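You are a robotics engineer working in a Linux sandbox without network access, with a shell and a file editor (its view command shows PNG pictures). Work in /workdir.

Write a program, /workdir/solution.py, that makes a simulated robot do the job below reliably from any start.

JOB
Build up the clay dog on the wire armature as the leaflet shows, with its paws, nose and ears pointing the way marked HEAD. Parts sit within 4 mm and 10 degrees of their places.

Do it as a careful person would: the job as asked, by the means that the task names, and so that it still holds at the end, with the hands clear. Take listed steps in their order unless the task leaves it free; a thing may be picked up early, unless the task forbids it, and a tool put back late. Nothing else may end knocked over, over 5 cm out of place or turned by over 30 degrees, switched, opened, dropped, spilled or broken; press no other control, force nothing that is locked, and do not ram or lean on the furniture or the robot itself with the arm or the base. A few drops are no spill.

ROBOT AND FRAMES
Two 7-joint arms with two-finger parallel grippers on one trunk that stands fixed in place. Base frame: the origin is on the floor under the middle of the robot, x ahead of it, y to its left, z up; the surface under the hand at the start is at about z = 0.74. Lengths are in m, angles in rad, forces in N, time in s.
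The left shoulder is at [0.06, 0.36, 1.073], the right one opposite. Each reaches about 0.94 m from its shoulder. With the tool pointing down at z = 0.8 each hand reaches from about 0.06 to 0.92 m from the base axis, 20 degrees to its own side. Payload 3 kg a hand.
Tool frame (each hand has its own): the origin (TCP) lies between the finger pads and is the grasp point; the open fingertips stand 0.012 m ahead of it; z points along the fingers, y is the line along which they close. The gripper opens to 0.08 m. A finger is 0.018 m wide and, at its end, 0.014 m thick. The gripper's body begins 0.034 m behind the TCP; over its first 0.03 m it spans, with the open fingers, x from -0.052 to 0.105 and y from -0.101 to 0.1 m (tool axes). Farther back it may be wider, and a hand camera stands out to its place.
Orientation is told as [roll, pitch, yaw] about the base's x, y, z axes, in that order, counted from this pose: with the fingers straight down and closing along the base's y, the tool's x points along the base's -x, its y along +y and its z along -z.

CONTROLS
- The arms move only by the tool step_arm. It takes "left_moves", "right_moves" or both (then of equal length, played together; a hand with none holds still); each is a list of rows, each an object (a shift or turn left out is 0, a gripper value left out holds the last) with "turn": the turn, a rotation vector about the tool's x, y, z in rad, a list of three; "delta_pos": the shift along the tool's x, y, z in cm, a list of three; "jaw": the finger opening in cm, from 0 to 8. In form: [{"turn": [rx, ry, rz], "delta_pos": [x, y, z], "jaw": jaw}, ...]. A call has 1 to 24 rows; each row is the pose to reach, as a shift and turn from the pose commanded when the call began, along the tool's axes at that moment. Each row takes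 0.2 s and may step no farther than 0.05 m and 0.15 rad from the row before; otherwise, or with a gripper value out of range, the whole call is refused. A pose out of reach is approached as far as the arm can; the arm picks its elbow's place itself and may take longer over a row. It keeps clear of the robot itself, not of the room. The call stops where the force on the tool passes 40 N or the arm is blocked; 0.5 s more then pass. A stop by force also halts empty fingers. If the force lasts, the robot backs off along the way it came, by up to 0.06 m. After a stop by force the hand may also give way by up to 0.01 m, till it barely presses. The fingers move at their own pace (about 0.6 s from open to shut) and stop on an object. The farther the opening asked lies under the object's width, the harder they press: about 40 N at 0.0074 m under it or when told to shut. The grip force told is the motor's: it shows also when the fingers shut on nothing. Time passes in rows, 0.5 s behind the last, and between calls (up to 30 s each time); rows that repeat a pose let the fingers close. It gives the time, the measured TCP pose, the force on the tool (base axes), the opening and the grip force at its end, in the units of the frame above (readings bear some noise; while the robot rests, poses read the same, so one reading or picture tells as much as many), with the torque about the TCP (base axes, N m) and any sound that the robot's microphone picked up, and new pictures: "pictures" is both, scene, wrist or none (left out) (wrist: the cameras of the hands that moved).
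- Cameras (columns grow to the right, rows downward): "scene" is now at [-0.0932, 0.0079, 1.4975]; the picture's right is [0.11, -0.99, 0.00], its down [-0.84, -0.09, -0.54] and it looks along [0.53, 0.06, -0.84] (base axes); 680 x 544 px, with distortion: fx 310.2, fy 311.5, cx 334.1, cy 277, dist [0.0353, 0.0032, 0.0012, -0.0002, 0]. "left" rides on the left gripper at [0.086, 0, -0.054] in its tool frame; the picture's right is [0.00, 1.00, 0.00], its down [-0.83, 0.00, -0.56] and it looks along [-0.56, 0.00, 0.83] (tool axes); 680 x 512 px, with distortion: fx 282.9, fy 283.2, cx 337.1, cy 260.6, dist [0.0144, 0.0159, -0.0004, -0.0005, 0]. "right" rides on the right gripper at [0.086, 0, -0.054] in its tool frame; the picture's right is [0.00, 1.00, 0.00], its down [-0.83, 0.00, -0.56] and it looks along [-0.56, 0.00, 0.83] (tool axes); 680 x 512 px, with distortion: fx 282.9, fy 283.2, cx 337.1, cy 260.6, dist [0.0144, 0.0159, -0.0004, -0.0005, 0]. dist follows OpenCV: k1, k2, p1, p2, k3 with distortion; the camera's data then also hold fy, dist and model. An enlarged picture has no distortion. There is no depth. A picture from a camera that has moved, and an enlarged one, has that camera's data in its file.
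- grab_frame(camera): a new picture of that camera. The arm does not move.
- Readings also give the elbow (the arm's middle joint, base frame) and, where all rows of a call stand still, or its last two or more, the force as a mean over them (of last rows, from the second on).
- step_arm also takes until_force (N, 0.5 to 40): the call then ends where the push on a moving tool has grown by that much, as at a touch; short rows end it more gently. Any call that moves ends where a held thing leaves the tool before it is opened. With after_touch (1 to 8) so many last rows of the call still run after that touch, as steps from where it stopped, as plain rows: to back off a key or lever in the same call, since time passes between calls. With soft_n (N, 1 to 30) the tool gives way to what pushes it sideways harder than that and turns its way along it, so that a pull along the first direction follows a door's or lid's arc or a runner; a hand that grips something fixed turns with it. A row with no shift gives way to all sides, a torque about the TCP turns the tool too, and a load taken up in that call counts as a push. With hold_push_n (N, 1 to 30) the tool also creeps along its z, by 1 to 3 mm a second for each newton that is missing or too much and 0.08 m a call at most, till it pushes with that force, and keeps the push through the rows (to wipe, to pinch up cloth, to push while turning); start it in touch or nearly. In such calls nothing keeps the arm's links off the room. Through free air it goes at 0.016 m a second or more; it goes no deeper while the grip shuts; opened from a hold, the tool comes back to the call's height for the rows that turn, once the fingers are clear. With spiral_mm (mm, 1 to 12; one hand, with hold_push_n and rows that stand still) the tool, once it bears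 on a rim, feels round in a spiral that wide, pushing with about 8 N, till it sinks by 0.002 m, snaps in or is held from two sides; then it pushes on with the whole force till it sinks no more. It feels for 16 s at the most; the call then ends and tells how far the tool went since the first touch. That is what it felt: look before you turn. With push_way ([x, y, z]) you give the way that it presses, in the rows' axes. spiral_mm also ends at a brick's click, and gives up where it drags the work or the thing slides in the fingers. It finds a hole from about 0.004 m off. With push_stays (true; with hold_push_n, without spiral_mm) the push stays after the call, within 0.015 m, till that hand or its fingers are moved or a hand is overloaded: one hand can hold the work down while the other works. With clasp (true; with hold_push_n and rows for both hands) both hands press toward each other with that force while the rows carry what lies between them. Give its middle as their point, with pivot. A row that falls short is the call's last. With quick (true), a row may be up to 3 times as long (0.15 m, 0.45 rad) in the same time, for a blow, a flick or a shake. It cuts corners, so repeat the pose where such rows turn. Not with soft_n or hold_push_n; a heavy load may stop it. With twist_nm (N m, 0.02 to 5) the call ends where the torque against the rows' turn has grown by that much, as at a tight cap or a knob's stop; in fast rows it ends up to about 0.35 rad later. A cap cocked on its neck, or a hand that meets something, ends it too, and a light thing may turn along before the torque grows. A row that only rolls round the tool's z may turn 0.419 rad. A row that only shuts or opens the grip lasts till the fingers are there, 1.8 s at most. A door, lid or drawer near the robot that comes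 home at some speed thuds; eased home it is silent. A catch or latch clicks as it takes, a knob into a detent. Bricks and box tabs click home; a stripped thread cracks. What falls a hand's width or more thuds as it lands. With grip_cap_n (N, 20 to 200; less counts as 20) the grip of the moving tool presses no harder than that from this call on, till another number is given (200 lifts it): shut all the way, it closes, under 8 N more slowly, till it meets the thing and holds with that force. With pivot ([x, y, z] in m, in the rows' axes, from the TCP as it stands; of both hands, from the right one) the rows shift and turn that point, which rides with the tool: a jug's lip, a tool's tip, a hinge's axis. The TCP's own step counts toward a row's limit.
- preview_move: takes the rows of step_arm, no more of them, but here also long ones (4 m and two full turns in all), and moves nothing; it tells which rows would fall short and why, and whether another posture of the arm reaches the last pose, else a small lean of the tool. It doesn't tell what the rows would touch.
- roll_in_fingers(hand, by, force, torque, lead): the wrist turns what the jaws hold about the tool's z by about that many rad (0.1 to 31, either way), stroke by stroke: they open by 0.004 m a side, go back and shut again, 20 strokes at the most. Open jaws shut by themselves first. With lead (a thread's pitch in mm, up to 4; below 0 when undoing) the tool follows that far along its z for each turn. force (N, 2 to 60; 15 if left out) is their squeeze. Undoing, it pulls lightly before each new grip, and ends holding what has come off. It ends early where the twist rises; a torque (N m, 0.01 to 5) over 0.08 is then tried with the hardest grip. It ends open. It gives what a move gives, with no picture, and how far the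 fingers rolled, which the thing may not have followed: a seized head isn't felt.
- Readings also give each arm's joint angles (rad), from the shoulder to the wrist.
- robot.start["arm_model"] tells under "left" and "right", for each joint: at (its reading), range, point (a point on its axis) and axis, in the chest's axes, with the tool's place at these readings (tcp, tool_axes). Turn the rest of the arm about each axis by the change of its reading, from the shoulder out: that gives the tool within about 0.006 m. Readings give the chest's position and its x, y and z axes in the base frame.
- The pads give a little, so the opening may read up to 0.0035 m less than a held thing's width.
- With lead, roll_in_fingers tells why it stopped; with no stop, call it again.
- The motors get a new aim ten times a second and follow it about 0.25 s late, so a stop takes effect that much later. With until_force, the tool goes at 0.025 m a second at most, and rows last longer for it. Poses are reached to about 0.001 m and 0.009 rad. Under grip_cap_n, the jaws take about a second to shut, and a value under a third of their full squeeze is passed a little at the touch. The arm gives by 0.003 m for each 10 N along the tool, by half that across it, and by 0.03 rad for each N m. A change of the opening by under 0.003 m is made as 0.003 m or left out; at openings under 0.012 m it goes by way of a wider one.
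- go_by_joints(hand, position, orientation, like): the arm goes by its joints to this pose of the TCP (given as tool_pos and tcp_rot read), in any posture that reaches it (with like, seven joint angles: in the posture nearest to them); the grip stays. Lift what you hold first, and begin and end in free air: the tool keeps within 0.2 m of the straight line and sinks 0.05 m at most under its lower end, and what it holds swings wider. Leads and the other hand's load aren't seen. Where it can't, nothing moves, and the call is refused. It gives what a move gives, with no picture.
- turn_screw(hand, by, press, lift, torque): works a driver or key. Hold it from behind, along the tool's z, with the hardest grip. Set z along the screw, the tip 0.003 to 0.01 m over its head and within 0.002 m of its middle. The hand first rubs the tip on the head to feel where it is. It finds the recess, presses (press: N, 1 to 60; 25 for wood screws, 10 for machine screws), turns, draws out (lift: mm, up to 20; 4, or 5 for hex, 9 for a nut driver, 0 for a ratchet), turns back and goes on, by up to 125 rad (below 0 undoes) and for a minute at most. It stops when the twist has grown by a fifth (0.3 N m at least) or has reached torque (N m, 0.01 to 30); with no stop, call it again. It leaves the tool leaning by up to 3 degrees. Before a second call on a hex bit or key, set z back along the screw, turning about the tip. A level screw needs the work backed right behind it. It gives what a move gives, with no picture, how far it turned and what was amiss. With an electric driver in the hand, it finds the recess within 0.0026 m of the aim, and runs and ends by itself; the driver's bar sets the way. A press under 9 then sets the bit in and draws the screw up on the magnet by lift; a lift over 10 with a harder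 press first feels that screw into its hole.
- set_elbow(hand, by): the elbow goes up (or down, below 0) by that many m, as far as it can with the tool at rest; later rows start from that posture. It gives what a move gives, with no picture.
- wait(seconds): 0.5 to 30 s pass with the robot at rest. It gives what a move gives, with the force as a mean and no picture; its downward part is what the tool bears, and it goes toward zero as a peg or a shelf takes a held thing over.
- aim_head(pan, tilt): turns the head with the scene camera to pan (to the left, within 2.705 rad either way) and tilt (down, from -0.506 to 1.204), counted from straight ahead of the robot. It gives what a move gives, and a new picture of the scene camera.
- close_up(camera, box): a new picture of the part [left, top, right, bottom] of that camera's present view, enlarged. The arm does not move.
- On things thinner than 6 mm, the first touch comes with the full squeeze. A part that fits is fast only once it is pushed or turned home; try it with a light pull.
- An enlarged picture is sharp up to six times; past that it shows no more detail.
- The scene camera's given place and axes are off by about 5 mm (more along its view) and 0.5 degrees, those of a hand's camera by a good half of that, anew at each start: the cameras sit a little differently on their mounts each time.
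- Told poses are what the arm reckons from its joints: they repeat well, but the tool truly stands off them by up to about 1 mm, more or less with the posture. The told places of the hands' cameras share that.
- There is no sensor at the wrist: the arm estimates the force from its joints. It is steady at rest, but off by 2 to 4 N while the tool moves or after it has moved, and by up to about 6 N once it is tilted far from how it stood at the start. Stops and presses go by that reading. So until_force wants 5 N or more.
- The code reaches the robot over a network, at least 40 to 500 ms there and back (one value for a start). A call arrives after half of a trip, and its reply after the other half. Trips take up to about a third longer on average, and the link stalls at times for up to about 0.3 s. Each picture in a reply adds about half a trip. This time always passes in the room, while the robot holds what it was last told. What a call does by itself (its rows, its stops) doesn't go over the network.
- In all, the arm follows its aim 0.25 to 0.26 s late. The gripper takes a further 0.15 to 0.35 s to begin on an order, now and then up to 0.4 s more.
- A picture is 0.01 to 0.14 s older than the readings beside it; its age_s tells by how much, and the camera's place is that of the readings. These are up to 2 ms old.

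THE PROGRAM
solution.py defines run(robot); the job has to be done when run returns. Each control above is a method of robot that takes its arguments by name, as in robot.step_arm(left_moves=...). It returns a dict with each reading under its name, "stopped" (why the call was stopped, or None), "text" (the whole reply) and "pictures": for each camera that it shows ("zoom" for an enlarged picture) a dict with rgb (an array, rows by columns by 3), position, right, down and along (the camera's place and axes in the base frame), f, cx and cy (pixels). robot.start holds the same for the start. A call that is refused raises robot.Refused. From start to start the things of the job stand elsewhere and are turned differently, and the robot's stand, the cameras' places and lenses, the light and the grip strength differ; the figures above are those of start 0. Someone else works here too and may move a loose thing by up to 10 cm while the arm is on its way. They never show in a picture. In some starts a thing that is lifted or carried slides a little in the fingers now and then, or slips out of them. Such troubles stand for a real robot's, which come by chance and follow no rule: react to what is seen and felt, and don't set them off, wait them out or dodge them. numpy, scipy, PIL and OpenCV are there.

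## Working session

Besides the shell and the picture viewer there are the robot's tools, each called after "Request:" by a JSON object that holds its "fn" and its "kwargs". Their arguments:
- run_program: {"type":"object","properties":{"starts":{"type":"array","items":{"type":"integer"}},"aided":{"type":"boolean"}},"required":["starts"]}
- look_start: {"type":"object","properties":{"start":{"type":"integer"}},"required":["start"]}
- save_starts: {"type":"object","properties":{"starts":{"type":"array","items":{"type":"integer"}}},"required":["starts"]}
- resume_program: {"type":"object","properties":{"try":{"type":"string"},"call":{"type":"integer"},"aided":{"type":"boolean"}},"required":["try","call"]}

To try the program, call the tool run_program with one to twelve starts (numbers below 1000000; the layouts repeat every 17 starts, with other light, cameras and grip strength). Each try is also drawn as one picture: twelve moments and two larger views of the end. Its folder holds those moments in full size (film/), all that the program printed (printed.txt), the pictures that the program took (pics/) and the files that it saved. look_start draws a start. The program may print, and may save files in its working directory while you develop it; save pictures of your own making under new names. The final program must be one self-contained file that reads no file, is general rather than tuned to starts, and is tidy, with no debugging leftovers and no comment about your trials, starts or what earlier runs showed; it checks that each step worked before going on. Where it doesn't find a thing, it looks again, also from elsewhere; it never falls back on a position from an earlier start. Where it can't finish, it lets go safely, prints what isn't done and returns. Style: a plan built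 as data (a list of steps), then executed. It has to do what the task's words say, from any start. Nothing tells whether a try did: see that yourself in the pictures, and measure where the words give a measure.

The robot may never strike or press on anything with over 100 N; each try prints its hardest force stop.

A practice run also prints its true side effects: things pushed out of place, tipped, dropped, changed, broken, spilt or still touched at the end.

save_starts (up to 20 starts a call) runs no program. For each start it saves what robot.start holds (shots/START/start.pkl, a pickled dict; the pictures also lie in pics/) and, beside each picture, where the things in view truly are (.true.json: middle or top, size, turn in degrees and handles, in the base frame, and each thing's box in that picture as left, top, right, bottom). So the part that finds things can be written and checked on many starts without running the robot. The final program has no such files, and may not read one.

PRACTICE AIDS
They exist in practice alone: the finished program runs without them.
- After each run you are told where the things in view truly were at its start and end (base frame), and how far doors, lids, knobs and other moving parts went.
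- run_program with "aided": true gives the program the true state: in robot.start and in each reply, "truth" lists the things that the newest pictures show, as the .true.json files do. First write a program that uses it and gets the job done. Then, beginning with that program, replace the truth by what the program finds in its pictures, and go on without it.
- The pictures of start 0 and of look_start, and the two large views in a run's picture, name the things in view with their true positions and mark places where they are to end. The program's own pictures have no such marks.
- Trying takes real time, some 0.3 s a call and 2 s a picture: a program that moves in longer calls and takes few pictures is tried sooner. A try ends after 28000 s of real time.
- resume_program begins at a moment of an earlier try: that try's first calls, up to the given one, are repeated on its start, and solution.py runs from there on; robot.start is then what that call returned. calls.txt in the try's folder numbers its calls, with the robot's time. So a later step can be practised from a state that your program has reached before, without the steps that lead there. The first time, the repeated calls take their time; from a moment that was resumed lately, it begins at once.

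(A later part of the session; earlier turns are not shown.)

```bash
cd /workdir; cat src/c_shape.py src/d_picture.py src/e_fit.py
```

```text
# ------------------------------------------------------------------------------------------ shapes

# The parts, each a stack of convex slices along an axis, with pegs (x, y, bottom, top, radius in mm,
# and sides). A row holds a slice's level and how far it reaches in 24 directions, in 0.1 mm.
MODELS = {}


def loft(levels, reach, axis="z"):
    """The corners of each slice, and the normals of the faces below, between and above the slices."""
    count = reach.shape[1]
    ways = circle(count)
    lines = np.linalg.inv(np.stack([ways, np.roll(ways, -1, 0)], 1))
    flat = (lines @ np.stack([reach, np.roll(reach, -1, 1)], -1)[..., None])[..., 0]
    corners = np.dstack([flat, np.tile(levels[:, None], count)])
    slopes = -np.diff(reach, axis=0) / np.diff(levels)[:, None]
    walls = unit(np.dstack([np.tile(ways, (len(slopes), 1, 1)), slopes]))
    normals = np.concatenate([np.tile(-UP, (1, count, 1)), walls, np.tile(UP, (1, count, 1))])
    order = [2, 0, 1] if axis == "x" else [0, 1, 2]
    return corners[..., order], normals[..., order]


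class Shape:
    """The mesh of a part, with points on its skin and its centre of mass."""

    def __init__(self, name):
        axis, pegs, table = MODELS[name]
        rows = np.array(table.split(), float).reshape(-1, 25) / 1e4
        lofts = [loft(rows[:, 0], rows[:, 1:], axis)]
        for x, y, bottom, top, radius, sides in pegs:
            reach = np.tile(radius + circle(sides) @ [x, y], (2, 1))
            lofts.append(loft(np.array([bottom, top]) / 1e3, reach / 1e3))
        self.name, self.bands = name, []
        edges, faces, quads, quad_normals, first = [], [], [], [], 0
        for corners, normals in lofts:
            index = first + np.arange(corners.size // 3).reshape(corners.shape[:2])
            first += index.size
            self.bands += [index[level:level + 2].ravel() for level in range(len(index) - 1)]
            edges += [np.dstack([index[:-1], index[1:]]), np.dstack([np.roll(index, 1, 1), index])]
            faces += [np.dstack([normals[1:-1], np.roll(normals[1:-1], -1, 1)]),
                      np.dstack([normals[:-1], normals[1:]])]
            rings = np.pad(corners, ((1, 1), (0, 0), (0, 0)), "edge")
            rings[[0, -1]] = rings[[0, -1]].mean(1, keepdims=True)
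            before = np.roll(rings, 1, 1)
            quads.append(np.stack([before[:-1], rings[:-1], rings[1:], before[1:]], 2).reshape(-1, 4, 3))
            quad_normals.append(normals.reshape(-1, 3))
        self.vertices = np.vstack([corners.reshape(-1, 3) for corners, _ in lofts])
        self.edges = np.vstack([pairs.reshape(-1, 2) for pairs in edges])
        self.faces = np.vstack([pairs.reshape(-1, 2, 3) for pairs in faces])
        quads = np.vstack(quads)
        u, v = grid(np.linspace(0, 1, 40), np.linspace(0, 1, 16)).reshape(-1, 2).T
        skin = (np.c_[(1 - u) * (1 - v), u * (1 - v), u * v, (1 - u) * v] @ quads).reshape(-1, 3)
        kept = thinned(skin, 0.0015)
        self.skin, self.normals = skin[kept], np.vstack(quad_normals)[kept // len(u)]
        triangles = np.vstack([quads[:, :3], quads[:, [0, 2, 3]]])
        volumes = np.linalg.det(triangles) / 6
        self.volume, self.centre = volumes.sum(), volumes @ triangles.sum(1) / 4 / volumes.sum()
        self.radius = np.linalg.norm(self.vertices - self.centre, axis=1).max()
        self.hull = self.vertices[ConvexHull(self.vertices).vertices] - self.centre
        ways = grid(*[np.arange(-15, 16, dtype=np.float32)] * 3)
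        self.tips = self.hull[np.stack([(sheet @ self.hull.T).argmax(-1) for sheet in ways])]

    def farthest(self, ways):
        """The points that lie farthest out in these directions, counted from the centre."""
        index = (15 * ways + 15.5).astype(np.int8)
        return self.tips[index[..., 0], index[..., 1], index[..., 2]]

    @cached_property
    def rests(self):
        """The rotations in which the part rests on a table, each with the tilt that makes it fall."""
        ups = np.vstack([-ConvexHull(self.hull).equations[:, :3], sphere(1500)])
        heights = -(ups @ self.hull.T).min(1)
        lower = [(ups[heights < height - 1e-5] @ up).max(initial=0) for up, height in zip(ups, heights)]
        firmness = np.arccos(np.minimum(lower, 1)) / 2
        firm = np.flatnonzero(firmness > 0.165)
        return [(righting(ups[index]), firmness[index]) for index in firm[thinned(ups[firm] + 0.1, 0.2)]]

    def resting(self, rotation, spot):
        """The pose with that rotation in which the part lies on the spot."""
        return pose(rotation, spot - (self.hull @ rotation[2]).min() * UP - rotation @ self.centre)

    def outline(self, picture, frame, spacing=0.0012):
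        """Points along the outline in a picture: their places, their pixels and the outward normals."""
        sight = apply(inverse(frame), picture.eye) - self.vertices[self.edges[:, 0]]
        sides = (self.faces @ sight[..., None])[..., 0]
        rim = np.flatnonzero(sides.prod(1) < 0)
        corners, depth = picture.project(apply(frame, self.vertices))
        scale = picture.focal / depth.mean()
        runs = corners[self.edges[rim, 1]] - corners[self.edges[rim, 0]]
        lengths = np.r_[0, np.cumsum(np.linalg.norm(runs, axis=1))] / scale
        spots = np.arange(spacing / 2, lengths[-1], spacing)
        which, share = np.divmod(np.interp(spots, lengths, np.arange(len(lengths))), 1)
        edge, runs = rim[which.astype(int)], unit(runs[which.astype(int)])
        start, end = self.vertices[self.edges[edge].T]
        points = apply(frame, start + share[:, None] * (end - start))
        pixels, normals = picture.project(points)[0], runs[:, ::-1] * [1, -1]
        outward = unit((np.abs(sides[edge, ::-1, None]) * self.faces[edge]).sum(1)) @ frame[:3, :3].T
        normals *= np.sign(((picture.project(points + 1e-4 * outward)[0] - pixels) * normals).sum(1))[:, None]
        zoom = 1 / (0.00025 * scale)
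        origin = corners.min(0) - 6 / zoom
        canvas = np.zeros(((corners.max(0) - origin) * zoom + 7).astype(int)[::-1], np.uint8)
        self.draw(canvas, (corners - origin) * zoom)
        column, row = np.round((pixels - origin) * zoom + 2 * normals).astype(int).T
        outer = canvas[row, column] == 0
        return points[outer], pixels[outer], normals[outer]

    def draw(self, canvas, corners):
        corners = np.round(np.clip(corners, -1e4, 1e4) * 16).astype(np.int32)
        for band in self.bands:
            cv2.fillConvexPoly(canvas, cv2.convexHull(corners[band]), 1, shift=4)


class Part:
    """A clay part and where it is."""

    def __init__(self, shape, frame, match=1.0):
        self.shape, self.frame, self.match = shape, frame, match
        self.centre, self.skin = apply(frame, shape.centre), apply(frame, shape.skin)


# ---------------------------------------------------------------------------------------- pictures

class Camera:
    """A hand camera: its lens, the error of its mount and the colour in which it shows the table."""

    def __init__(self, shot):
        self.focal, self.centre = shot["f"], np.array([shot["cx"], shot["cy"]])
        self.size = np.array(shot["rgb"].shape[1::-1])
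        self.mount = np.zeros(6)
        self.table_colour = self.redness = None

    def box(self, target, radius, fingers):
        """The part of the view around a ball that is given in the tool frame."""
        local = (target - CAMERA_AT) @ CAMERA_AXES
        middle = self.centre + self.focal * local[:2] / local[2]
        room = np.array([self.size[0], self.size[1] if fingers else self.centre[1] + 0.24 * self.focal])
        half = np.clip(radius * self.focal * np.linalg.norm(local) / local[2] ** 2, 43, room[1] / 2)
        span = np.minimum(2 * half * self.size / self.size[1], room)
        corner = np.clip(middle - span / 2, 0, room - span)
        return [int(value) for value in (*corner, *(corner + span))]

    def learn_colour(self, pictures):
        pixels = np.vstack([cv2.blur(picture.rgb, (5, 5))[::8, ::8].reshape(-1, 3) for picture in pictures])
        green = pixels[:, 1] / (pixels[:, 0] + 1.0 * pixels[:, 2] + 5)
        self.table_colour = np.median(pixels[green > np.percentile(green, 75)], 0)
        self.redness = float(self.table_colour[0] / self.table_colour[2])


class Picture:
    """An enlarged picture. "screen" is the pose and opening of a hand that may hide things in it."""

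    def __init__(self, shot, camera, screen=None):
        self.rgb, self.camera, self.screen = shot["rgb"], camera, screen
        axes = np.stack([shot["right"], shot["down"], shot["along"]], 1)
        self.told = pose(turn(turn_vector(axes)), shot["position"])
        self.focal, self.centre = shot["f"], np.array([shot["cx"], shot["cy"]]) - 0.5
        self.size = np.array(self.rgb.shape[1::-1])
        self.holder, self.blind = np.eye(4), np.zeros(self.rgb.shape[:2], bool)
        self.place()

    def place(self, shift=np.zeros(3)):
        mount = self.camera.mount
        self.frame = pose(position=shift) @ self.told @ pose(turn(mount[:3]), mount[3:])
        self.eye, self.shift = self.frame[:3, 3], shift

    @cached_property
    def clay(self):
        """Above zero on clay, brass and wood, below it on all else. Red is guessed where it is burnt out."""
        red, green, blue = cv2.split(self.rgb.astype(np.float32))
        table = self.camera.table_colour
        guess = green * np.float32(1.55 * table[0] / table[1]) + 70 * (green > 245)
        red = np.where(red > 245, np.maximum(red, guess), red).astype(np.float32)
        return cv2.GaussianBlur(red - 1.8 * self.camera.redness * blue, (0, 0), 0.8).round().astype(np.int16)

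    @cached_property
    def ground(self):
        """1 on the table, 2 on a mat, else 0."""
        colours = cv2.blur(self.rgb, (5, 5))
        red, green, blue = cv2.split(colours / np.float32(self.camera.table_colour))
        grey = (red + blue) / (2 * green + 0.01)
        mat = (grey < 1.3) & (blue > 0.93 * red) & (green < 1.7)
        plain = (blue > 0.8 * red) & (green > 0.25) & (colours[..., 1] < 245)
        return np.where(grey < 1.12, 1, 2 * mat).astype(np.uint8) * plain

    @cached_property
    def gap(self):
        """The distance in pixels to the rim of what may be clay, below zero within it."""
        mask = ((self.clay > 2) | self.blind).astype(np.uint8)
        outside, inside = (cv2.distanceTransform(side, cv2.DIST_L2, 3) for side in (1 - mask, mask))
        return (outside - inside).clip(-1000, 1000).astype(np.float16)

    def silhouette(self, points):
        """The pixels that a convex thing with these points covers."""
        (pixels, depth), mask = self.project(points), np.zeros(self.blind.shape, np.uint8)
        if (depth > 0.03).sum() > 2:
            cv2.fillConvexPoly(mask, cv2.convexHull(pixels[depth > 0.03].astype(np.int32)), 1)
        return mask > 0

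    def project(self, points):
        local = (points - self.eye) @ self.frame[:3, :3]
        depth = np.maximum(local[..., 2], 0.01)
        return self.centre + self.focal * local[..., :2] / depth[..., None], depth

    def shows(self, pixels, border=4):
        return ((pixels > border) & (pixels < self.size - 1 - border)).all(-1)

    def sample(self, image, pixels):
        pixels = pixels.astype(np.float32)
        return cv2.remap(image, pixels[..., 0], pixels[..., 1], cv2.INTER_LINEAR, None, cv2.BORDER_REPLICATE)

    def nearest(self, image, pixels):
        index = np.clip(pixels + 0.5, 0, self.size - 1).astype(np.int32)
        return image[index[..., 1], index[..., 0]]

    def sight_planes(self, pixels, normals):
        """Normals, in the camera's axes, of the planes of sight through lines in the picture."""
        return unit(np.c_[normals, -(normals * (pixels - self.centre)).sum(1) / self.focal])


# ------------------------------------------------------------------------------------ finding parts

def in_sight(picture, points, pixels):
    visible = picture.shows(pixels, 6) & ~picture.nearest(picture.blind, pixels)
    return visible & ~hidden(points, picture.eye, *picture.screen) if picture.screen else visible


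def is_there(part, picture):
    """Whether nearly all that should be in sight of a part looks like clay."""
    points = apply(part.frame, part.shape.skin - 0.002 * part.shape.normals)
    pixels = picture.project(points)[0]
    clay = picture.nearest(picture.clay, pixels[in_sight(picture, points, pixels)])
    return (clay < 0).sum() < 0.15 * len(clay) + 20


def outline_edges(shape, picture, frame, reach, on_clay):
    """The outline points for which an edge is found, the planes of sight through those edges, and
    the counts of points in sight and of points where there is plainly no clay.

    An edge is where the clay's colour ends or, with on_clay, any step in colour."""
    points, pixels, normals = shape.outline(picture, frame)
    visible = in_sight(picture, points, pixels)
    if not visible.any():
        return np.zeros((0, 3)), np.zeros((0, 3)), 0, 0
    points, pixels, normals = points[visible], pixels[visible], normals[visible]
    scale = picture.focal / picture.project(points)[1].mean()
    steps = np.arange(-int(reach * scale) - 6, int(reach * scale) + 7)
    spots, along = pixels[:, None] + steps[:, None] * normals[:, None], normals[:, None, ::-1] * [1.2, -1.2]
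    colours = sum(picture.sample(picture.rgb, spots + side * along) / 3 for side in (-1, 0, 1))
    slopes = ndimage.gaussian_filter1d(colours, 1.4, axis=1, order=1)[:, 4:-4]
    clay = picture.sample(picture.clay, spots)
    drops = slopes @ [-1, 0, 1.2 * picture.camera.redness] * (clay[:, 8:] < 0.3 * clay[:, :-8])
    if on_clay:
        drops = np.maximum(drops, 0.4 * np.linalg.norm(slopes, axis=2))
    column, strength = peaks(drops * (clay[:, :-8] > 2) * np.exp(-(steps[4:-4] / steps[-1]) ** 2))
    edges = pixels + (column + steps[4])[:, None] * normals
    planes = picture.sight_planes(edges, normals) @ picture.frame[:3, :3].T
    empty = picture.nearest(picture.clay, pixels - 0.0012 * scale * normals) < 0
    return points[strength > 1.5], planes[strength > 1.5], len(points), empty.sum()


def fit_part(shape, pictures, frame, reaches=(0.005, 0.003, 0.002, 0.001, 0.001),
             spread=(0.3, 0.3, 0.3, 0.01, 0.01, 0.01), on_clay=False):
    """Fits a part's outline to the pictures. The frame is given in the pictures' holder.

    The state holds the part's turn and shift, a shift of all pictures and one of each picture."""
    spread = np.r_[spread, [0.0007] * 3, [0.0004] * 3 * len(pictures)]
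    state, centred = np.zeros(len(spread)), frame @ pose(position=shape.centre)
    back = pose(position=-shape.centre)
    for reach in reaches:
        hessian, gradient, agreeing, count = np.diag(spread ** -2.0), state / spread ** 2, 0, 0
        for index, picture in enumerate(pictures):
            own = slice(9 + 3 * index, 12 + 3 * index)
            holder = pose(position=-state[6:9] - state[own]) @ picture.holder
            middle = holder @ centred @ pose(turn(state[:3]), state[3:6])
            points, planes, seen, empty = outline_edges(shape, picture, middle @ back, reach, on_clay)
            errors, local = ((points - picture.eye) * planes).sum(1), planes @ middle[:3, :3]
            rates = np.zeros((len(errors), len(state)))
            rates[:, :9] = np.c_[np.cross(apply(inverse(middle), points), local), local, -planes]
            rates[:, own] = -planes
            weighted = rates.T / (1 + (3 * errors / reach) ** 2) / 0.0005 ** 2
            hessian, gradient = hessian + weighted @ rates, gradient + weighted @ errors
            agreeing, count = agreeing + np.exp(-(errors / 0.0006) ** 2).sum() - empty, count + seen
        state -= np.linalg.solve(hessian, gradient)
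    return Part(shape, centred @ pose(turn(state[:3]), state[3:6]) @ back, agreeing / max(count, 20))


def best_fit(shape, pictures, frames, **options):
    return max((fit_part(shape, pictures, frame, **options) for frame in frames), key=lambda part: part.match)


def spun(shape, frame):
    """A pose turned to all sides about the part's own axis, for some parts look much alike from two sides."""
    about = pose(position=shape.centre)
    return frame @ about @ pose(turn_z(np.arange(8) * np.pi / 4)) @ inverse(about)


def rough_fits(shape, pictures, seed, ground):
    """Tries a part in all orientations at a spot. Gives the best few poses, each with its misfit."""
    rotations = (turn_z(np.arange(14) * np.pi / 7)[:, None] @ righting(sphere(56))).reshape(-1, 3, 3)
    centres = np.tile(seed, (len(rotations), 1))
    centres[:, 2] = ground.at(seed) - (shape.farthest(-rotations[:, 2]) * rotations[:, 2]).sum(1)
    ways = np.vstack([circle(12) @ righting(unit(picture.eye - seed))[:2] for picture in pictures])
    for softness, keep in [(0.01, 784), (0.006, 150), (0.004, 60), (0.002, 40), (0.0015, 25), (0.0025, 25)]:
        arms = shape.farthest(ways @ rotations) @ np.swapaxes(rotations, 1, 2)
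        errors = []
        for picture, points in zip(pictures, np.split(centres[:, None] + arms, len(pictures), 1)):
            pixels, depth = picture.project(points)
            errors.append(picture.nearest(picture.gap, pixels) * depth / picture.focal)
        errors = np.hstack(errors)
        misfit = (np.minimum(np.abs(errors), 2 * softness) + np.clip(errors, 0, 4 * softness)).mean(1)
        kept = np.argsort(misfit)[:keep]
        rates = np.dstack([np.cross(arms[kept], ways), np.tile(ways, (len(kept), 1, 1))])
        weighted = np.swapaxes(rates, 1, 2) / (1 + (errors[kept, None] / softness) ** 2)
        damping = np.diag([3e-4] * 3 + [1] * 3)
        change = -np.linalg.solve(weighted @ rates + damping, weighted @ errors[kept, :, None])[..., 0]
        rotations, centres = turn(change[:, :3]) @ rotations[kept], centres[kept] + change[:, 3:]
    fits = []
    for rotation, centre, value in zip(rotations, centres, misfit[kept]):
        if all(np.sum(rotation * frame[:3, :3]) < 2.8 for _, _, frame in fits):
            fits.append((value, shape, pose(rotation, centre - rotation @ shape.centre)))
    return fits[:5]


def best_views(pictures, points, count=7):
    """The pictures that show the points best, from directions far apart."""
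    middle, chosen = points.mean(0), []
    options = [(picture, unit(picture.eye - middle)) for picture in pictures
               if picture.shows(picture.project(points)[0]).mean() > 0.97
               and picture.nearest(picture.blind, picture.project(points)[0]).mean() < 0.3]
    while options and len(chosen) < count:
        merits = [picture.focal / picture.project(middle)[1]
                  * min([np.linalg.norm(way - other) for _, other in chosen] + [0.7]) for picture, way in options]
        chosen.append(options.pop(int(np.argmax(merits))))
    return [picture for picture, _ in chosen]


def recognise(lump, pictures, shapes, ground):
    """The part that best explains a lump of cubes, or a piece of it; None if no part does."""
    volume, views, best = len(lump) * 0.003 ** 3, best_views(pictures, lump), None
    shapes = [shape for shape in shapes if shape.volume < 1.1 * volume]
    if len(views) < 2 or not shapes:
        return None
    pieces = [lump[np.linalg.norm(lump - spot, axis=1) < 0.03].mean(0) for spot in lump[thinned(lump, 0.03)]]
    for seeds in ([lump.mean(0)], np.array(pieces)[thinned(np.array(pieces) * [1, 1, 0], 0.015)]):
        fits = [fit for seed in seeds for shape in shapes for fit in rough_fits(shape, views, seed, ground)]
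        fits.sort(key=lambda fit: fit[0])
        for rank, (misfit, shape, frame) in enumerate(fits):
            if rank < 5 or misfit < 1.4 * fits[0][0] and all(shape is not fit[1] for fit in fits[:rank]):
                part = fit_part(shape, views, frame)
                if best is None or part.match > best.match:
                    best = part
        if best.match > 0.55:
            break
    return best if best.match > 0.4 else None


def lumps(cubes):
    """Groups of cubes that touch, the largest last."""
    if not len(cubes):
        return []
    index = tuple(np.round((cubes - cubes.min(0)) / 0.003).astype(int).T)
    filled = np.zeros(np.max(index, 1) + 1, bool)
    filled[index] = True
    labels = ndimage.label(filled)[0][index]
    return sorted((cubes[labels == label] for label in np.unique(labels)), key=len)


def apart_from(part, cubes):
    """The cubes that are neither in a part nor close beside, over or under it."""
    return cubes[cKDTree(part.skin[:, :2]).query(cubes[:, :2], distance_upper_bound=0.005)[0] > 0.005]
```

```bash
cd /workdir; cat src/f_scene.py; cat dev/wrap.py; cat dev/final.py
```

```text
# ------------------------------------------------------------------------------------------- scene

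class Relief:
    """A map of heights in cells of 1 mm."""

    def __init__(self, heights):
        self.heights, self.wider = heights, {}

    @classmethod
    def level(cls, height):
        return cls(np.full(np.round(1000 * (AREA[1] - AREA[0])).astype(int), height, np.float32))

    def cells(self, points):
        index = (1000 * (points[..., :2] - AREA[0]) + 0.5).astype(np.int32)
        return index[..., 0].clip(0, len(self.heights) - 1), index[..., 1].clip(0, self.heights.shape[1] - 1)

    def at(self, points):
        return self.heights[self.cells(points)]

    def plus(self, *clouds):
        heights = self.heights.copy()
        for points in clouds:
            np.maximum.at(heights, self.cells(points), points[:, 2].astype(np.float32))
        return Relief(heights)

    def fill(self, corners, height):
        cv2.fillConvexPoly(self.heights, cv2.convexHull(np.stack(self.cells(corners)[::-1], 1)), height)
        self.wider.clear()

    def widened(self, margin):
        if margin not in self.wider:
            self.wider[margin] = Relief(cv2.dilate(self.heights, disc(1000 * margin)))
        return self.wider[margin]

    def hides(self, target, eye):
        """Whether something stands between the eye and the surroundings of the target."""
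        ray = target + np.outer(np.arange(0.045, 0.4, 0.004), unit(eye - target))
        return (self.at(ray) > ray[:, 2]).sum() > 2

    def touches(self, centres, radii):
        """For each set of balls, whether one of them reaches down into the relief."""
        spots = centres[:, :, None] + radii[:, None, None] * sphere(900)[420:]
        return (self.widened(0.006).at(spots) > spots[..., 2]).any((1, 2))


def armature_blocks(margin=0.0):
    """Points on the bottom and top of each wire and of each piece of the post."""
    blocks = [(foot, 0.0013, 0.0013, 0, WIRE_TOP) for foot in WIRES] + [(POST, *block) for block in POST_BLOCKS]
    return [foot + grid(np.linspace(-1, 1, 20) * (x + margin), np.linspace(-1, 1, 20) * (y + margin),
                        [bottom - margin, top + margin]).reshape(-1, 3) for foot, x, y, bottom, top in blocks]


def prism(corners, top):
    return np.array([[*corner, height] for corner in corners for height in np.linspace(TABLE, top, 9)])


def dog_skin(shapes, steps):
    """Points on the parts of these steps when they are in place, in the armature's frame."""
    return np.vstack([shapes[step.part].skin + np.array(seat) / 1000 for step in steps for seat in step.seats])


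class Scene:
    """What is known of the table: the fixed things, the loose parts and the parts already built in."""

    def __init__(self, pictures, armature, shapes):
        self.armature, self.shapes = armature, shapes
        self.loose, self.built, self.strays, self.screens = [], [], np.zeros((0, 3)), []
        self.ground = Relief.level(TABLE)
        cells = grid(*map(np.arange, *AREA, [0.003] * 2), [TABLE + 0.006])[:, :, 0]
        table, mat, clay = (share_of_views(pictures, cells, test) for test in (
            lambda picture: picture.ground == 1, lambda picture: picture.ground == 2, lambda picture: picture.clay > 2))

        def patches(mask, core=True):
            labels, count = ndimage.label(ndimage.binary_opening(mask, np.ones((5, 5))))
            return [cells[(labels == label) & core][:, :2].astype(np.float32) for label in range(1, count + 1)]
        self.edge = cv2.convexHull(max(patches(table + mat + clay > 0.7), key=len))
        for patch in patches(mat > 0.5):
            middle, size, angle = cv2.minAreaRect(patch)
            if min(size) > 0.06 and self.room(middle) > 0:
                corners = cv2.boxPoints((middle, (size[0] + 0.005, size[1] + 0.005), angle))
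                self.ground.fill(corners, MAT_TOP)
                self.screens += [prism(side, MAT_TOP) for side in zip(corners, np.roll(corners, 1, 0))]
        self.ground.fill(apply(armature, BOARD), BOARD_TOP)
        covered = (table + mat < 0.2) & (self.ground.widened(0.01).at(cells) < BOARD_TOP - 0.001)
        for patch in patches(covered, ndimage.binary_opening(covered & (clay < 0.5), np.ones((2, 2)))):
            patch = patch[[max(self.room(spot), self.room(spot - [0.2, 0])) > 0.012 for spot in patch]]
            if len(patch) > 150:
                self.add_tall(cv2.convexHull(patch[patch[:, 0] < patch[:, 0].min() + 0.22])[:, 0])

    def add_tall(self, corners):
        """Adds a tall thing with that footprint. The leaflet and the plaster cast are known by their width."""
        front = unit(min(np.roll(corners, -1, 0) - corners, key=lambda side: side[1]))
        axes = turn_z(np.arctan2(front[1], front[0]))
        along, depth = (corners @ axes[:2, :2]).T
        foot = along[depth < depth.min() + 0.02]
        if abs(np.ptp(foot) - PLINTH[0]) < 0.015:
            top = pose(axes, axes @ [foot.min() + np.ptp(foot) / 2, depth.min() + PLINTH[1] / 2, TABLE + PLINTH[2]])
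            cast = Relief.level(TABLE).plus(*[apply(top, dog_skin(self.shapes, PLAN) * [way, 1, 1]) for way in (1, -1)])
            self.ground.fill(corners, top[2, 3])
            self.ground = Relief(np.maximum(self.ground.heights, cast.widened(0.005).heights))
        else:
            lean = LEAFLET_LEAN * (abs(np.ptp(foot) - LEAFLET_WIDTH) < 0.07)
            for height in np.arange(0, TALLEST - TABLE - 0.025, 0.01):
                self.ground.fill(corners + lean * height * axes[:2, 1], TABLE + 0.03 + height)
        self.screens.append(prism(corners, TALLEST))

    def room(self, spot):
        """How far a spot lies within the table's edge."""
        return cv2.pointPolygonTest(self.edge, (float(spot[0]), float(spot[1])), True)

    def askew(self, frame):
        """By how much a pose is turned away from HEAD."""
        return heading(inverse(self.armature) @ frame)

    def called(self, name):
        return [part for part in self.loose if part.shape.name == name]

    def relief(self, without=None):
        """The heights of everything, with one loose part left out."""
        skins = [part.skin for part in self.loose + self.built if part is not without]
        return self.ground.plus(self.strays, apply(self.armature, np.vstack(armature_blocks())), *skins)

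    def free_spots(self, place, count=4):
        """Level spots within easy reach where the part from a place could be set down, the roomiest first."""
        heights = place.relief.widened(0.003).heights[::5, ::5]
        cells = np.dstack([AREA[0] + 0.005 * grid(*map(np.arange, heights.shape)), heights])
        level = ndimage.distance_transform_edt(ndimage.morphological_gradient(heights, 3) < 0.001) * 0.005
        clear = ndimage.distance_transform_edt(heights < MAT_TOP + 0.012) * 0.005
        aside = (np.abs(cells[..., :2] - [0.46, 0]) - [0.1, 0.3]).clip(0).sum(2)
        merit = np.minimum(clear, 0.13) - 0.3 * aside - 0.02 * (heights > TABLE + 0.005)
        usable = (level > place.shape.radius + 0.01) & (heights < MAT_TOP + 0.001) & (aside < 0.25)
        spots = []
        for spot in cells[usable][np.argsort(-merit[usable])]:
            if self.room(spot) > 0.08 and all(np.linalg.norm(spot - other) > 0.12 for other in spots):
                spots.append(spot)
                if len(spots) == count:
                    break
        return spots

    def mark_blind(self, picture, target=None):
        """Marks in a picture what the fixed things and the dog may hide, of all or of a target."""
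        blocks = [apply(self.armature, block) for block in armature_blocks(0.002)]
        for points in self.screens + blocks + [part.skin for part in self.built]:
            if target is None or (points.mean(0) - target)[:2] @ unit((picture.eye - target)[:2]) > 0.008:
                picture.blind |= picture.silhouette(points)
        picture.blind &= picture.ground != 1

    def carve(self, pictures, low, high):
        """The small cubes off the board, between two corners, that look like clay in all the pictures."""
        cells = grid(*map(np.arange, low, high, [0.003] * 2), [0]).reshape(-1, 3)
        cells[:, 2] = self.ground.widened(0.003).at(cells)
        cells = cells[cells[:, 2] < BOARD_TOP - 0.001].astype(np.float32)
        found = []
        for height in np.arange(TABLE + 0.003, TABLE + 0.095, 0.003):
            cubes = cells[cells[:, 2] < height - 0.002] * [1, 1, 0] + height * UP
            free, clay = np.zeros((2, len(cubes)), int)
            for picture in pictures:
                pixels, depth = picture.project(cubes)
                shown = picture.shows(pixels)
                free += shown & (picture.nearest(picture.gap, pixels) * depth > 0.001 * picture.focal)
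                clay += shown & (picture.nearest(picture.clay, pixels) > 2)
                cubes, free, clay = cubes[free < 2], free[free < 2], clay[free < 2]
            found.append(cubes[clay >= 3 + 5 * free])
        return np.vstack(found)

    def unexplained(self, pictures, cubes):
        """The cubes that look like clay where neither a known part nor the board or the table's rim shows."""
        cubes = cubes[[self.room(cube) > 0.008 for cube in cubes]]
        board, votes = prism(apply(self.armature, BOARD)[:, :2], BOARD_TOP), np.zeros(len(cubes))
        for picture in pictures:
            known = (picture.blind | picture.silhouette(board)).astype(np.uint8)
            for part in self.loose:
                part.shape.draw(known, picture.project(apply(part.frame, part.shape.vertices))[0])
            pixels, depth = picture.project(cubes)
            apart = picture.nearest(cv2.distanceTransform(1 - known, cv2.DIST_L2, 3), pixels) * depth / picture.focal
            votes += picture.shows(pixels) & (picture.nearest(picture.clay, pixels) > 2) & (apart > 0.002)
        return cubes[votes >= 2]

    def survey(self, pictures, low, high, target=None):
        """Finds anew the loose parts between two corners, and the pins and whatever else is there."""
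        def within(points):
            return ((points[..., :2] > low) & (points[..., :2] < high)).all(-1)
        for picture in pictures:
            self.mark_blind(picture, target)
        cubes = self.carve(pictures, low - 0.03, high + 0.03)
        self.loose = [part for part in self.loose if not within(part.centre)]
        for part in self.loose:
            cubes = apart_from(part, cubes)
        pending, rest = lumps(cubes), np.zeros((0, 3))
        while pending:
            lump = pending.pop()
            part = recognise(lump, pictures, self.shapes.values(), self.ground) if within(lump).any() else None
            if part is None or len(apart_from(part, lump)) > 0.95 * len(lump):
                rest = np.vstack([rest, lump[within(lump)]])
            else:
                self.loose.append(part)
                pending += lumps(apart_from(part, lump))
        self.strays = np.vstack([self.strays[~within(self.strays)], self.unexplained(pictures, rest) + 0.001 * UP])
"""dev only: runs dog.py with logging, recording and state snapshots"""
import sys,os,time,pickle,copy,traceback,resource,importlib
os.environ['OMP_NUM_THREADS']=os.environ['OPENBLAS_NUM_THREADS']='1'
import dog
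from dog import *
cv2.setNumThreads(1)
np.set_printoptions(precision=1,suppress=True,linewidth=200)
def slim(r):
    r=dict(r); r['pictures']={k:{a:b for a,b in p.items() if a!='rgb'} for k,p in (r.get('pictures') or {}).items()}; return r
class Rec:
    def __init__(s,rb):
        s.rb=rb; s.start=rb.start; s.Refused=rb.Refused; s.f=open('rec.pkl','wb'); s.n=0; s.t=0; s.put(('start',{},slim(rb.start)))
    def put(s,x): pickle.dump(x,s.f); s.f.flush()
    def __getattr__(s,name):
        def call(**kw):
            s.n+=1
            try: r=getattr(s.rb,name)(**kw)
            except s.rb.Refused as e: s.put((name,kw,str(e))); dog.note('  refused',name,str(e)[:100]); raise
            s.t=r.get('time_s',s.t); s.put((name,kw,slim(r)))
            if r.get('stopped') or 'thud' in r['text']: dog.note('  STOP',name,str(r.get('stopped'))[:110],'THUD' if 'thud' in r['text'] else '')
            return r
        return call
def desc(m):
    out=''
    for pl in (m.start,m.goal):
        R=pl.frame[:3,:3]@m.grip[:3,:3]; c,o,d=pl.judge(m.grip[:3,:3],m.grip[None,:3,3],np.array([m.width]),pl.drop)[:,0]
        out+=' | (%.3f %.3f) up%3.0f tilt%+3.0f roll%+3.0f az%4.0f c%.1f drop%.0f'%(*pl.frame[:2,3],np.degrees(np.arccos(pl.frame[2,2].clip(-1,1))),np.degrees(np.arctan2(R[2,0],-R[2,2])),np.degrees(np.arcsin(R[2,1])),np.degrees(np.arctan2(-R[0,1],R[1,1])),c,d*1e3)
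    return '%.1f %s w%.0f'%(m.cost,m.hand[0],m.width*1e3)+out
def freeze(B):
    S=B.scene; f=lambda L:[(p.shape.name,p.frame,p.match) for p in L]
    d={k:v for k,v in S.__dict__.items() if k not in('shapes','loose','built','ground')}
    return dict(d=d,loose=f(S.loose),built=f(S.built),cams=copy.deepcopy(B.body.cameras),arms=B.body.arms,offsets=dict(B.offsets),shunned=list(B.shunned))
def thaw(z,ground,B=None,shapes={}):
    if not shapes: shapes.update({n:Shape(n) for n in MODELS})
    if B is None: B=Builder.__new__(Builder); B.body=Body.__new__(Body)
    B.shapes=shapes; S=Scene.__new__(Scene); S.__dict__.update(z['d']); S.shapes=shapes; S.ground=Relief(ground)
    S.loose,S.built=[[Part(shapes[n],F,m) for n,F,m in z[k]] for k in('loose','built')]
    B.scene=S; B.body.cameras=z['cams']; B.body.arms=z['arms']; [setattr(a,'side',SIDE[h]) for h,a in z['arms'].items()]; B.offsets=z['offsets']; B.shunned=z['shunned']; return B
def read(name):
    L=[]
    with open(name,'rb') as f:
        while True:
            try: L.append(pickle.load(f))
            except Exception: return L
def state(run,call):
    L=[z for z in read(run+'/states.pkl') if z[0]<=call]; return L[-1],np.load(run+'/ground.npz')['g']
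def main(robot,resume=None,until=None):
    r=Rec(robot); log=open('log.txt','w'); t0=time.time()
    def note(*a):
        if a[0]=='ATTEMPT': snap(*a[1:]); a=(a[0],a[2].part)
        print('%d %.0fs c%.0f'%(r.n,r.t,time.process_time()),*[desc(x) if isinstance(x,Move) else x for x in a],file=log,flush=True)
    dog.note=note
    import builtins
    def pr(*a): note('PRINT',*a); builtins.print(r.n,*a)
    dog.print=pr
    sf=open('states.pkl','wb')
    def snap(B,step):
        if not os.path.exists('ground.npz'): np.savez_compressed('ground.npz',g=B.scene.ground.heights); note('armature',six(pose(turn_z(np.pi/2)),B.scene.armature),{h:v*1e3 for h,v in B.offsets.items()},len(B.scene.loose))
        pickle.dump((r.n,step.part,freeze(B)),sf); sf.flush()
        if step.part==until: raise Unfinished('dev stop')
    prep=Builder.prepare
    def prepare(B,step):
        if step is PLAN[0]: snap(B,step)
        prep(B,step)
    Builder.prepare=prepare
    if resume:
        (n,part,z),g=state(*resume)
        def init(B,rb):
            B.body=Body.__new__(Body); B.body.robot=rb; B.body.reading=rb.wait(seconds=.5); B.body.parked=set(); thaw(z,g,B)
        Builder.__init__=init; Builder.map_table=lambda B:None; Builder.prepare=lambda B,s:None
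        k=[s.part for s in PLAN].index(part); build=Builder.build
        Builder.build=lambda B,step:build(B,step) if PLAN.index(step)>=k else None
    try: dog.run(r)
    except Exception: note(traceback.format_exc()); print(traceback.format_exc()[-900:])
    print('calls',r.n,'sim %.0f cpu %.0f real %.0f rss %d'%(r.t,time.process_time(),time.time()-t0,resource.getrusage(0).ru_maxrss/1e3))

def relief_image(S,centre=None,half=.2,zoom=2):
    H=S.relief().widened(.001).heights
    im=cv2.applyColorMap((np.sqrt((H-.739)/.36).clip(0,1)*255).astype(np.uint8),cv2.COLORMAP_TURBO)
    cv2.polylines(im,[((S.edge[:,0]-AREA[0])*1000)[:,::-1].astype(np.int32)],True,(255,255,255),1)
    im[S.ground.cells(S.strays)]=255
    if centre is not None:
        im=np.pad(im,((300,300),(300,300),(0,0))); i,j=((np.array(centre)[:2]-AREA[0])*1000+300).astype(int); h=int(half*1000); im=im[i-h:i+h,j-h:j+h]
    return cv2.resize(im[::-1,::-1],None,fx=zoom,fy=zoom,interpolation=cv2.INTER_NEAREST if zoom>=1 else cv2.INTER_AREA)
import re,subprocess
subprocess.run(['python3','/workdir/dev/build.py'])
s=open('/workdir/dev/dog.py').read()
s=s[:s.index('\n\ndef note(')].rstrip('\n')+'\n'
s=''.join(l for l in s.splitlines(True) if not re.match(r'\s*note\(',l))
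open('/workdir/dev/clean.py','w').write(s)
for i,l in enumerate(s.split('\n'),1):
    if len(l)>120: print(i,len(l),l)
print(len(s.split('\n')),'lines')
```

```bash
cd /workdir; cat dev/ed.py; cat src/z_dev.py; cat dev/l6.py; echo ----; cat dev/l7.py; echo ----; cat dev/grips.py; echo ---; cat dev/rp.py; ls runs | tail -30
```

```text
def sub(f,a,b):
    f="/workdir/"+(f if "/" in f or "." in f else "src/"+f+".py"); s=open(f).read(); assert s.count(a)==1,(f,a,s.count(a)); open(f,'w').write(s.replace(a,b))
def cut(f,a,b,new):
    f="/workdir/"+(f if "/" in f or "." in f else "src/"+f+".py"); s=open(f).read(); i=s.index(a); j=s.index(b,i) if b else len(s); open(f,'w').write(s[:i]+new+s[j:])


def note(*args): pass
def six(a, b): return np.r_[np.degrees(turn_vector((inverse(a) @ b)[:3, :3])), (inverse(a) @ b)[:3, 3] * 1e3].round(1).tolist()
from shadow import *
from j1 import features
import grips
rb,B=mapped('212'); st=build_upto(B,'head'); S=B.scene; shp=B.shapes['head']; cams=B.body.cameras; arms=B.body.arms
def pic(c,h): return Picture(rb.shot(c),cams[h])
np.set_printoptions(precision=3)
def seen(looks):
    P=[pic(c,k) for c,k in looks.items()]; S.loose=[p for p in S.loose if p.shape.name!='head']; spot=np.array([.555,-.28,.765]); S.survey(P,spot[:2]-.06,spot[:2]+.06,spot); return S.called('head')[0]
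part=seen({1226:'left',1229:'left',1233:'right',1236:'right',1239:'right'})
m=B.choose(st,[part],[]); entry=st.peg_top/1e3-st.seats[0][2]/1e3
goals=[Place(shp,s,S.relief(),[],entry/3,entry) for s in B.seats(st)]
def tell(x):
    if x is None: print('none'); return
    print(wrap.desc(x),'\n    ',{k:round(float(v),4) for k,v in grips.features_of(shp,x.grip).items()})
on=cheapest_move(arms,[m.goal],goals,28); tell(on)
part=seen({1270:'right',1273:'right',1276:'right',1280:'left',1283:'left'})
print('stage',m.goal.frame[2,:3],m.goal.frame[:3,3],'seen',part.frame[2,:3],part.frame[:3,3],part.skin[:,2].min())
start=Place(shp,part.frame,S.relief(part)); tell(cheapest_move(arms,[start],goals,28))
if on:
    g=on.grip; print(start.awkwardness(g[None,:3,:3]),start.judge(g[:3,:3],g[None,:3,3],np.array([on.width]),0.005).T,start.postures(arms[on.hand],g[None])[1])
for r,f in shp.rests:
    print(r[2],f); tell(cheapest_move(arms,[Anywhere(shp,r,.01)],goals,28)); tell(find_move(arms,Anywhere(shp,r,.01),Anywhere(shp,np.eye(3),.012),28))
----
from shadow import *
import grips
np.set_printoptions(precision=2)
for st in PLAN[int(sys.argv[1])::2]:
    rb,B=mapped('212'); build_upto(B,st.part); S=B.scene; S.loose=[]; shp=B.shapes[st.part]; arms=B.body.arms; entry=st.peg_top/1e3-st.seats[0][2]/1e3
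    goals=[Place(shp,s,S.relief(),[],min(.02,entry/3),entry) for s in B.seats(st)]
    up=[(r,f) for r,f in shp.rests if r[2,2]>.9]; print(st.part,'upright',[(r[2].round(2).tolist(),round(f,2)) for r,f in up],flush=True)
    if not up: up=[(np.eye(3),.1)]
    U,F=up[0]
    def d(m):
        if not m: return '  -   '
        return '%4.1f w%2.0f'%(m.cost,m.width*1e3)
    for r,f in shp.rests:
        A=Anywhere(shp,r,.01); s=' %s f%.2f seat %s | same %s |'%(r[2].round(2).tolist(),f,d(cheapest_move(arms,[A],goals,28)),d(find_move(arms,A,A,28)))
        if r[2,2]<.9:
            for lean in (0,.35,.7):
                way=unit(r[2]-U[2]*(r[2]@U[2])); a=lean*F; g=righting(U[2]*np.cos(a)+way*np.sin(a))
                s+=' lean%2.0f %s'%(np.degrees(a),d(find_move(arms,A,Anywhere(shp,g,min(.02*F*(1-lean),.012)),28)))
        print(s,flush=True)
----
"""dev only: picks wedge-shaped parts again and again with varied grips and logs how they hold"""
import wrap,inspect as I,pickle,time,traceback
from wrap import *
src=I.getsource(dog.contacts.__wrapped__).replace('def contacts','def feat')
src=src[:src.index('    return points @')]+'''    apart=np.linalg.norm(spot[0]-spot[1],axis=-1); mean=np.linalg.norm(means[...,4:6].mean(0),axis=-1)
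    rim=np.minimum(0.009-np.abs(spot[...,0]-pad_middles[...,0]),0.01-(spot[...,1]-pad_middles[...,1])).min(0)
    wide=(width-cv2.erode(width,disc(3)))/0.018
    F=np.dstack([slope,twist,near,far,wide,mean,patch,off_pad,cover,lever,apart,rim,width])[usable]
    return points @ axes.T + shape.centre, width[usable], cost[usable], F
'''
exec(src,dog.__dict__); feat=dog.feat
NAMES='slope twist near far wide mean patch off_pad cover lever apart rim width'.split()
def features_of(shape,grip):
    i=int(np.argmax((TOOL_AXES*grip[:3,:3]).sum((1,2)))); P,W,C,F=feat(shape,i)
    if not len(P): return None
    k=np.linalg.norm(P-grip[:3,3],axis=1).argmin(); return dict(zip(NAMES,F[k]),c=C[k],off=np.linalg.norm(P[k]-grip[:3,3]))
def main(robot,cycles=22):
    r=Rec(robot); log=open('log.txt','w'); out=open('grips.pkl','wb'); lines=[]
    def note(*a):
        s=' '.join(str(desc(x) if isinstance(x,Move) else x) for x in a); lines.append(s); print(r.n,'%.0fs c%.0f'%(r.t,time.process_time()),s,file=log,flush=True)
    dog.note=note
    rng=np.random.default_rng(int(1e6*robot.start['pictures']['left']['f'])%2**31)
    W=dict(w=np.ones(8),seed=0)
    def contacts(shape,index):
        P,width,C,F=feat(shape,index); slope,twist,near,far,wide,mean,patch,off,cover,lever=F.T[:10]; wedge=np.maximum(near,mean)
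        T=np.array([(slope/.2)**3,(twist/.125)**3,np.minimum((wedge/.16)**3,22*wedge),12*far**2,2*np.exp(-patch/.004),1.5*off**4,2.5*(1-np.minimum(cover,1))**2,1.2e6*shape.volume*lever])
        return P,width,W['w']@T+150*(width-.058).clip(0)
    dog.contacts=contacts
    B=Builder(r); B.withdraw(); B.map_table(); S=B.scene; body=B.body
    measure=B.measure; got=[]
    def twice(hand,shape,grip):
        g=measure(hand,shape,grip); got.append((g,body.opening(hand)))
        if hard[0]: g=measure(hand,shape,g); got.append((g,body.opening(hand)))
        return g
    B.measure=twice; hard=[0]
    order=['thigh','upper foreleg','thigh','neck','upper foreleg','hind paw']; k0=rng.integers(6); done=0
    for block in range(12):
        name=order[(k0+block)%6]
        if not S.called(name): continue
        spot=min(S.called(name),key=lambda p:(p.frame[2,2]>.7)+np.linalg.norm(p.centre[:2]-[.42,0])).centre
        for k in range(6 if name in('thigh','upper foreleg') else 4):
            if done>=cycles: break
            try:
                part=None
                for reach in (.06,.16):
                    P=B.look_around(spot,reach); c=[p for p in S.called(name) if np.abs(p.centre-spot)[:2].max()<reach]
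                    if c and reach>.1: spot=min(c,key=lambda p:np.linalg.norm(p.centre-spot)).centre; P=B.look_around(spot,.06); c=[p for p in S.called(name) if np.abs(p.centre-spot)[:2].max()<.06]
                    if c:
                        q=min(c,key=lambda p:np.linalg.norm(p.centre-spot)); part=best_fit(q.shape,best_views(P,q.skin),spun(q.shape,q.frame)); S.loose[S.loose.index(q)]=part; break
                if part is None: note('lost',name); break
                shape=part.shape; spot=part.centre; start=Place(shape,part.frame,S.relief(part),B.shunned); up=part.frame[2,2]
                W['w']=np.exp(rng.normal(-.15,.7,8)); spots=S.free_spots(start); move=None
                upright=[x for x in shape.rests if x[0][2,2]>.9]; lying=[x for x in shape.rests if abs(x[0][2,2])<.7 and x[1]>.3]
                sides=[(s,.25) for s in righting(circle(12)@part.frame[:2,:3])]
                tries=[upright,[lying[rng.integers(len(lying))]],lying] if abs(up)<.7 and rng.random()<.8 else [[lying[rng.integers(len(lying))]],lying,sides]
                for rests in tries:
                    move=find_staging(body.arms,start,[],spots,15,rests=[(a,max(b,.25)) for a,b in rests])
                    if move: break
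                if not move: note('no move',name); break
                f=features_of(shape,move.grip); hard[0]=abs(up)<.7 or up<0; got.clear(); lines.clear(); trouble=None; n=r.n
                try: B.perform(None,move); spot=apply(move.goal.frame,shape.centre)
                except Trouble as t: trouble=str(t); note('TROUBLE',t)
                done+=1
                pickle.dump(dict(n=n,name=name,part=part.frame,goal=move.goal.frame,grip=move.grip,width=move.width,f=f,got=list(got),trouble=trouble,lines=list(lines),desc=desc(move)),out); out.flush()
            except Trouble as t: note('T',t)
            except Exception: note(traceback.format_exc()); break
    B.withdraw(); print('cycles',done,'calls',r.n)
---
"""replay helpers"""
from i1 import *
class Run:
    def __init__(s,run):
        s.dir=run if '/' in run else sorted(glob.glob('/workdir/runs/*_start'+run))[-1]; s.L,s.F=run_pics(s.dir)
    def at(s,call):
        (c,name,z),g=wrap.state(s.dir,call); B=wrap.thaw(z,g); s.B=B; s.cams=z['cams']; s.n=c; s.step=[p for p in PLAN if p.part==name][0]
        def look(targets,radius,count,relief=None,**o):
            k=sum(len(B.body.viewpoints(t,count,relief,**o)) for t in targets); idx=[i for i in s.F if i>s.n][:k]; s.n=idx[-1]; s.last=[s.pic(i) for i in idx]; s.idx=idx; return s.last
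        B.body.look=look; return B
    def pic(s,i): return picture(s.L,s.F,i,s.cams)
    def truth(s,i,name):
        return [t for t in s.L[i][2].get('truth') or [] if t['name']=='clay '+name]
    def tool(s,i,h):
        b=Body.__new__(Body); b.reading=s.L[i][2]; return b.tool(h)
def sheet(P,parts=(),name='a',cols=3,w=440,blind=False):
    ims=[]
    for p in P:
        im=p.rgb.copy()
        if blind: im[p.blind]=im[p.blind]*.6+[0,0,100]
        for q in parts:
            try:
                for u in q.shape.outline(p,p.holder@q.frame,.002)[1]: cv2.circle(im,tuple(u.round().astype(int)),1,(0,255,255),-1)
            except Exception: pass
        ims.append(cv2.resize(im,(w,w*3//4),interpolation=cv2.INTER_AREA))
    ims+=[ims[0]*0]*(-len(ims)%cols); cv2.imwrite(f'/workdir/v/{name}.png',np.vstack([np.hstack(ims[i:i+cols]) for i in range(0,len(ims),cols)])[...,::-1])
def show(S,name=None): print([(p.shape.name,(p.centre*1e3).round().astype(int).tolist(),round(float(p.match),2)) for p in S.loose if name in(None,p.shape.name)])
021_start192
021_start193
021_start194
021_start196
021_start197
021_start200
021_start201
021_start203
022_start140
022_start141
022_start171
022_start173
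022_start174
022_start175
022_start181
022_start182
022_start23
022_start40
023_start204
023_start205
023_start206
023_start207
023_start208
023_start209
023_start210
023_start211
023_start212
023_start213
023_start214
023_start215
```

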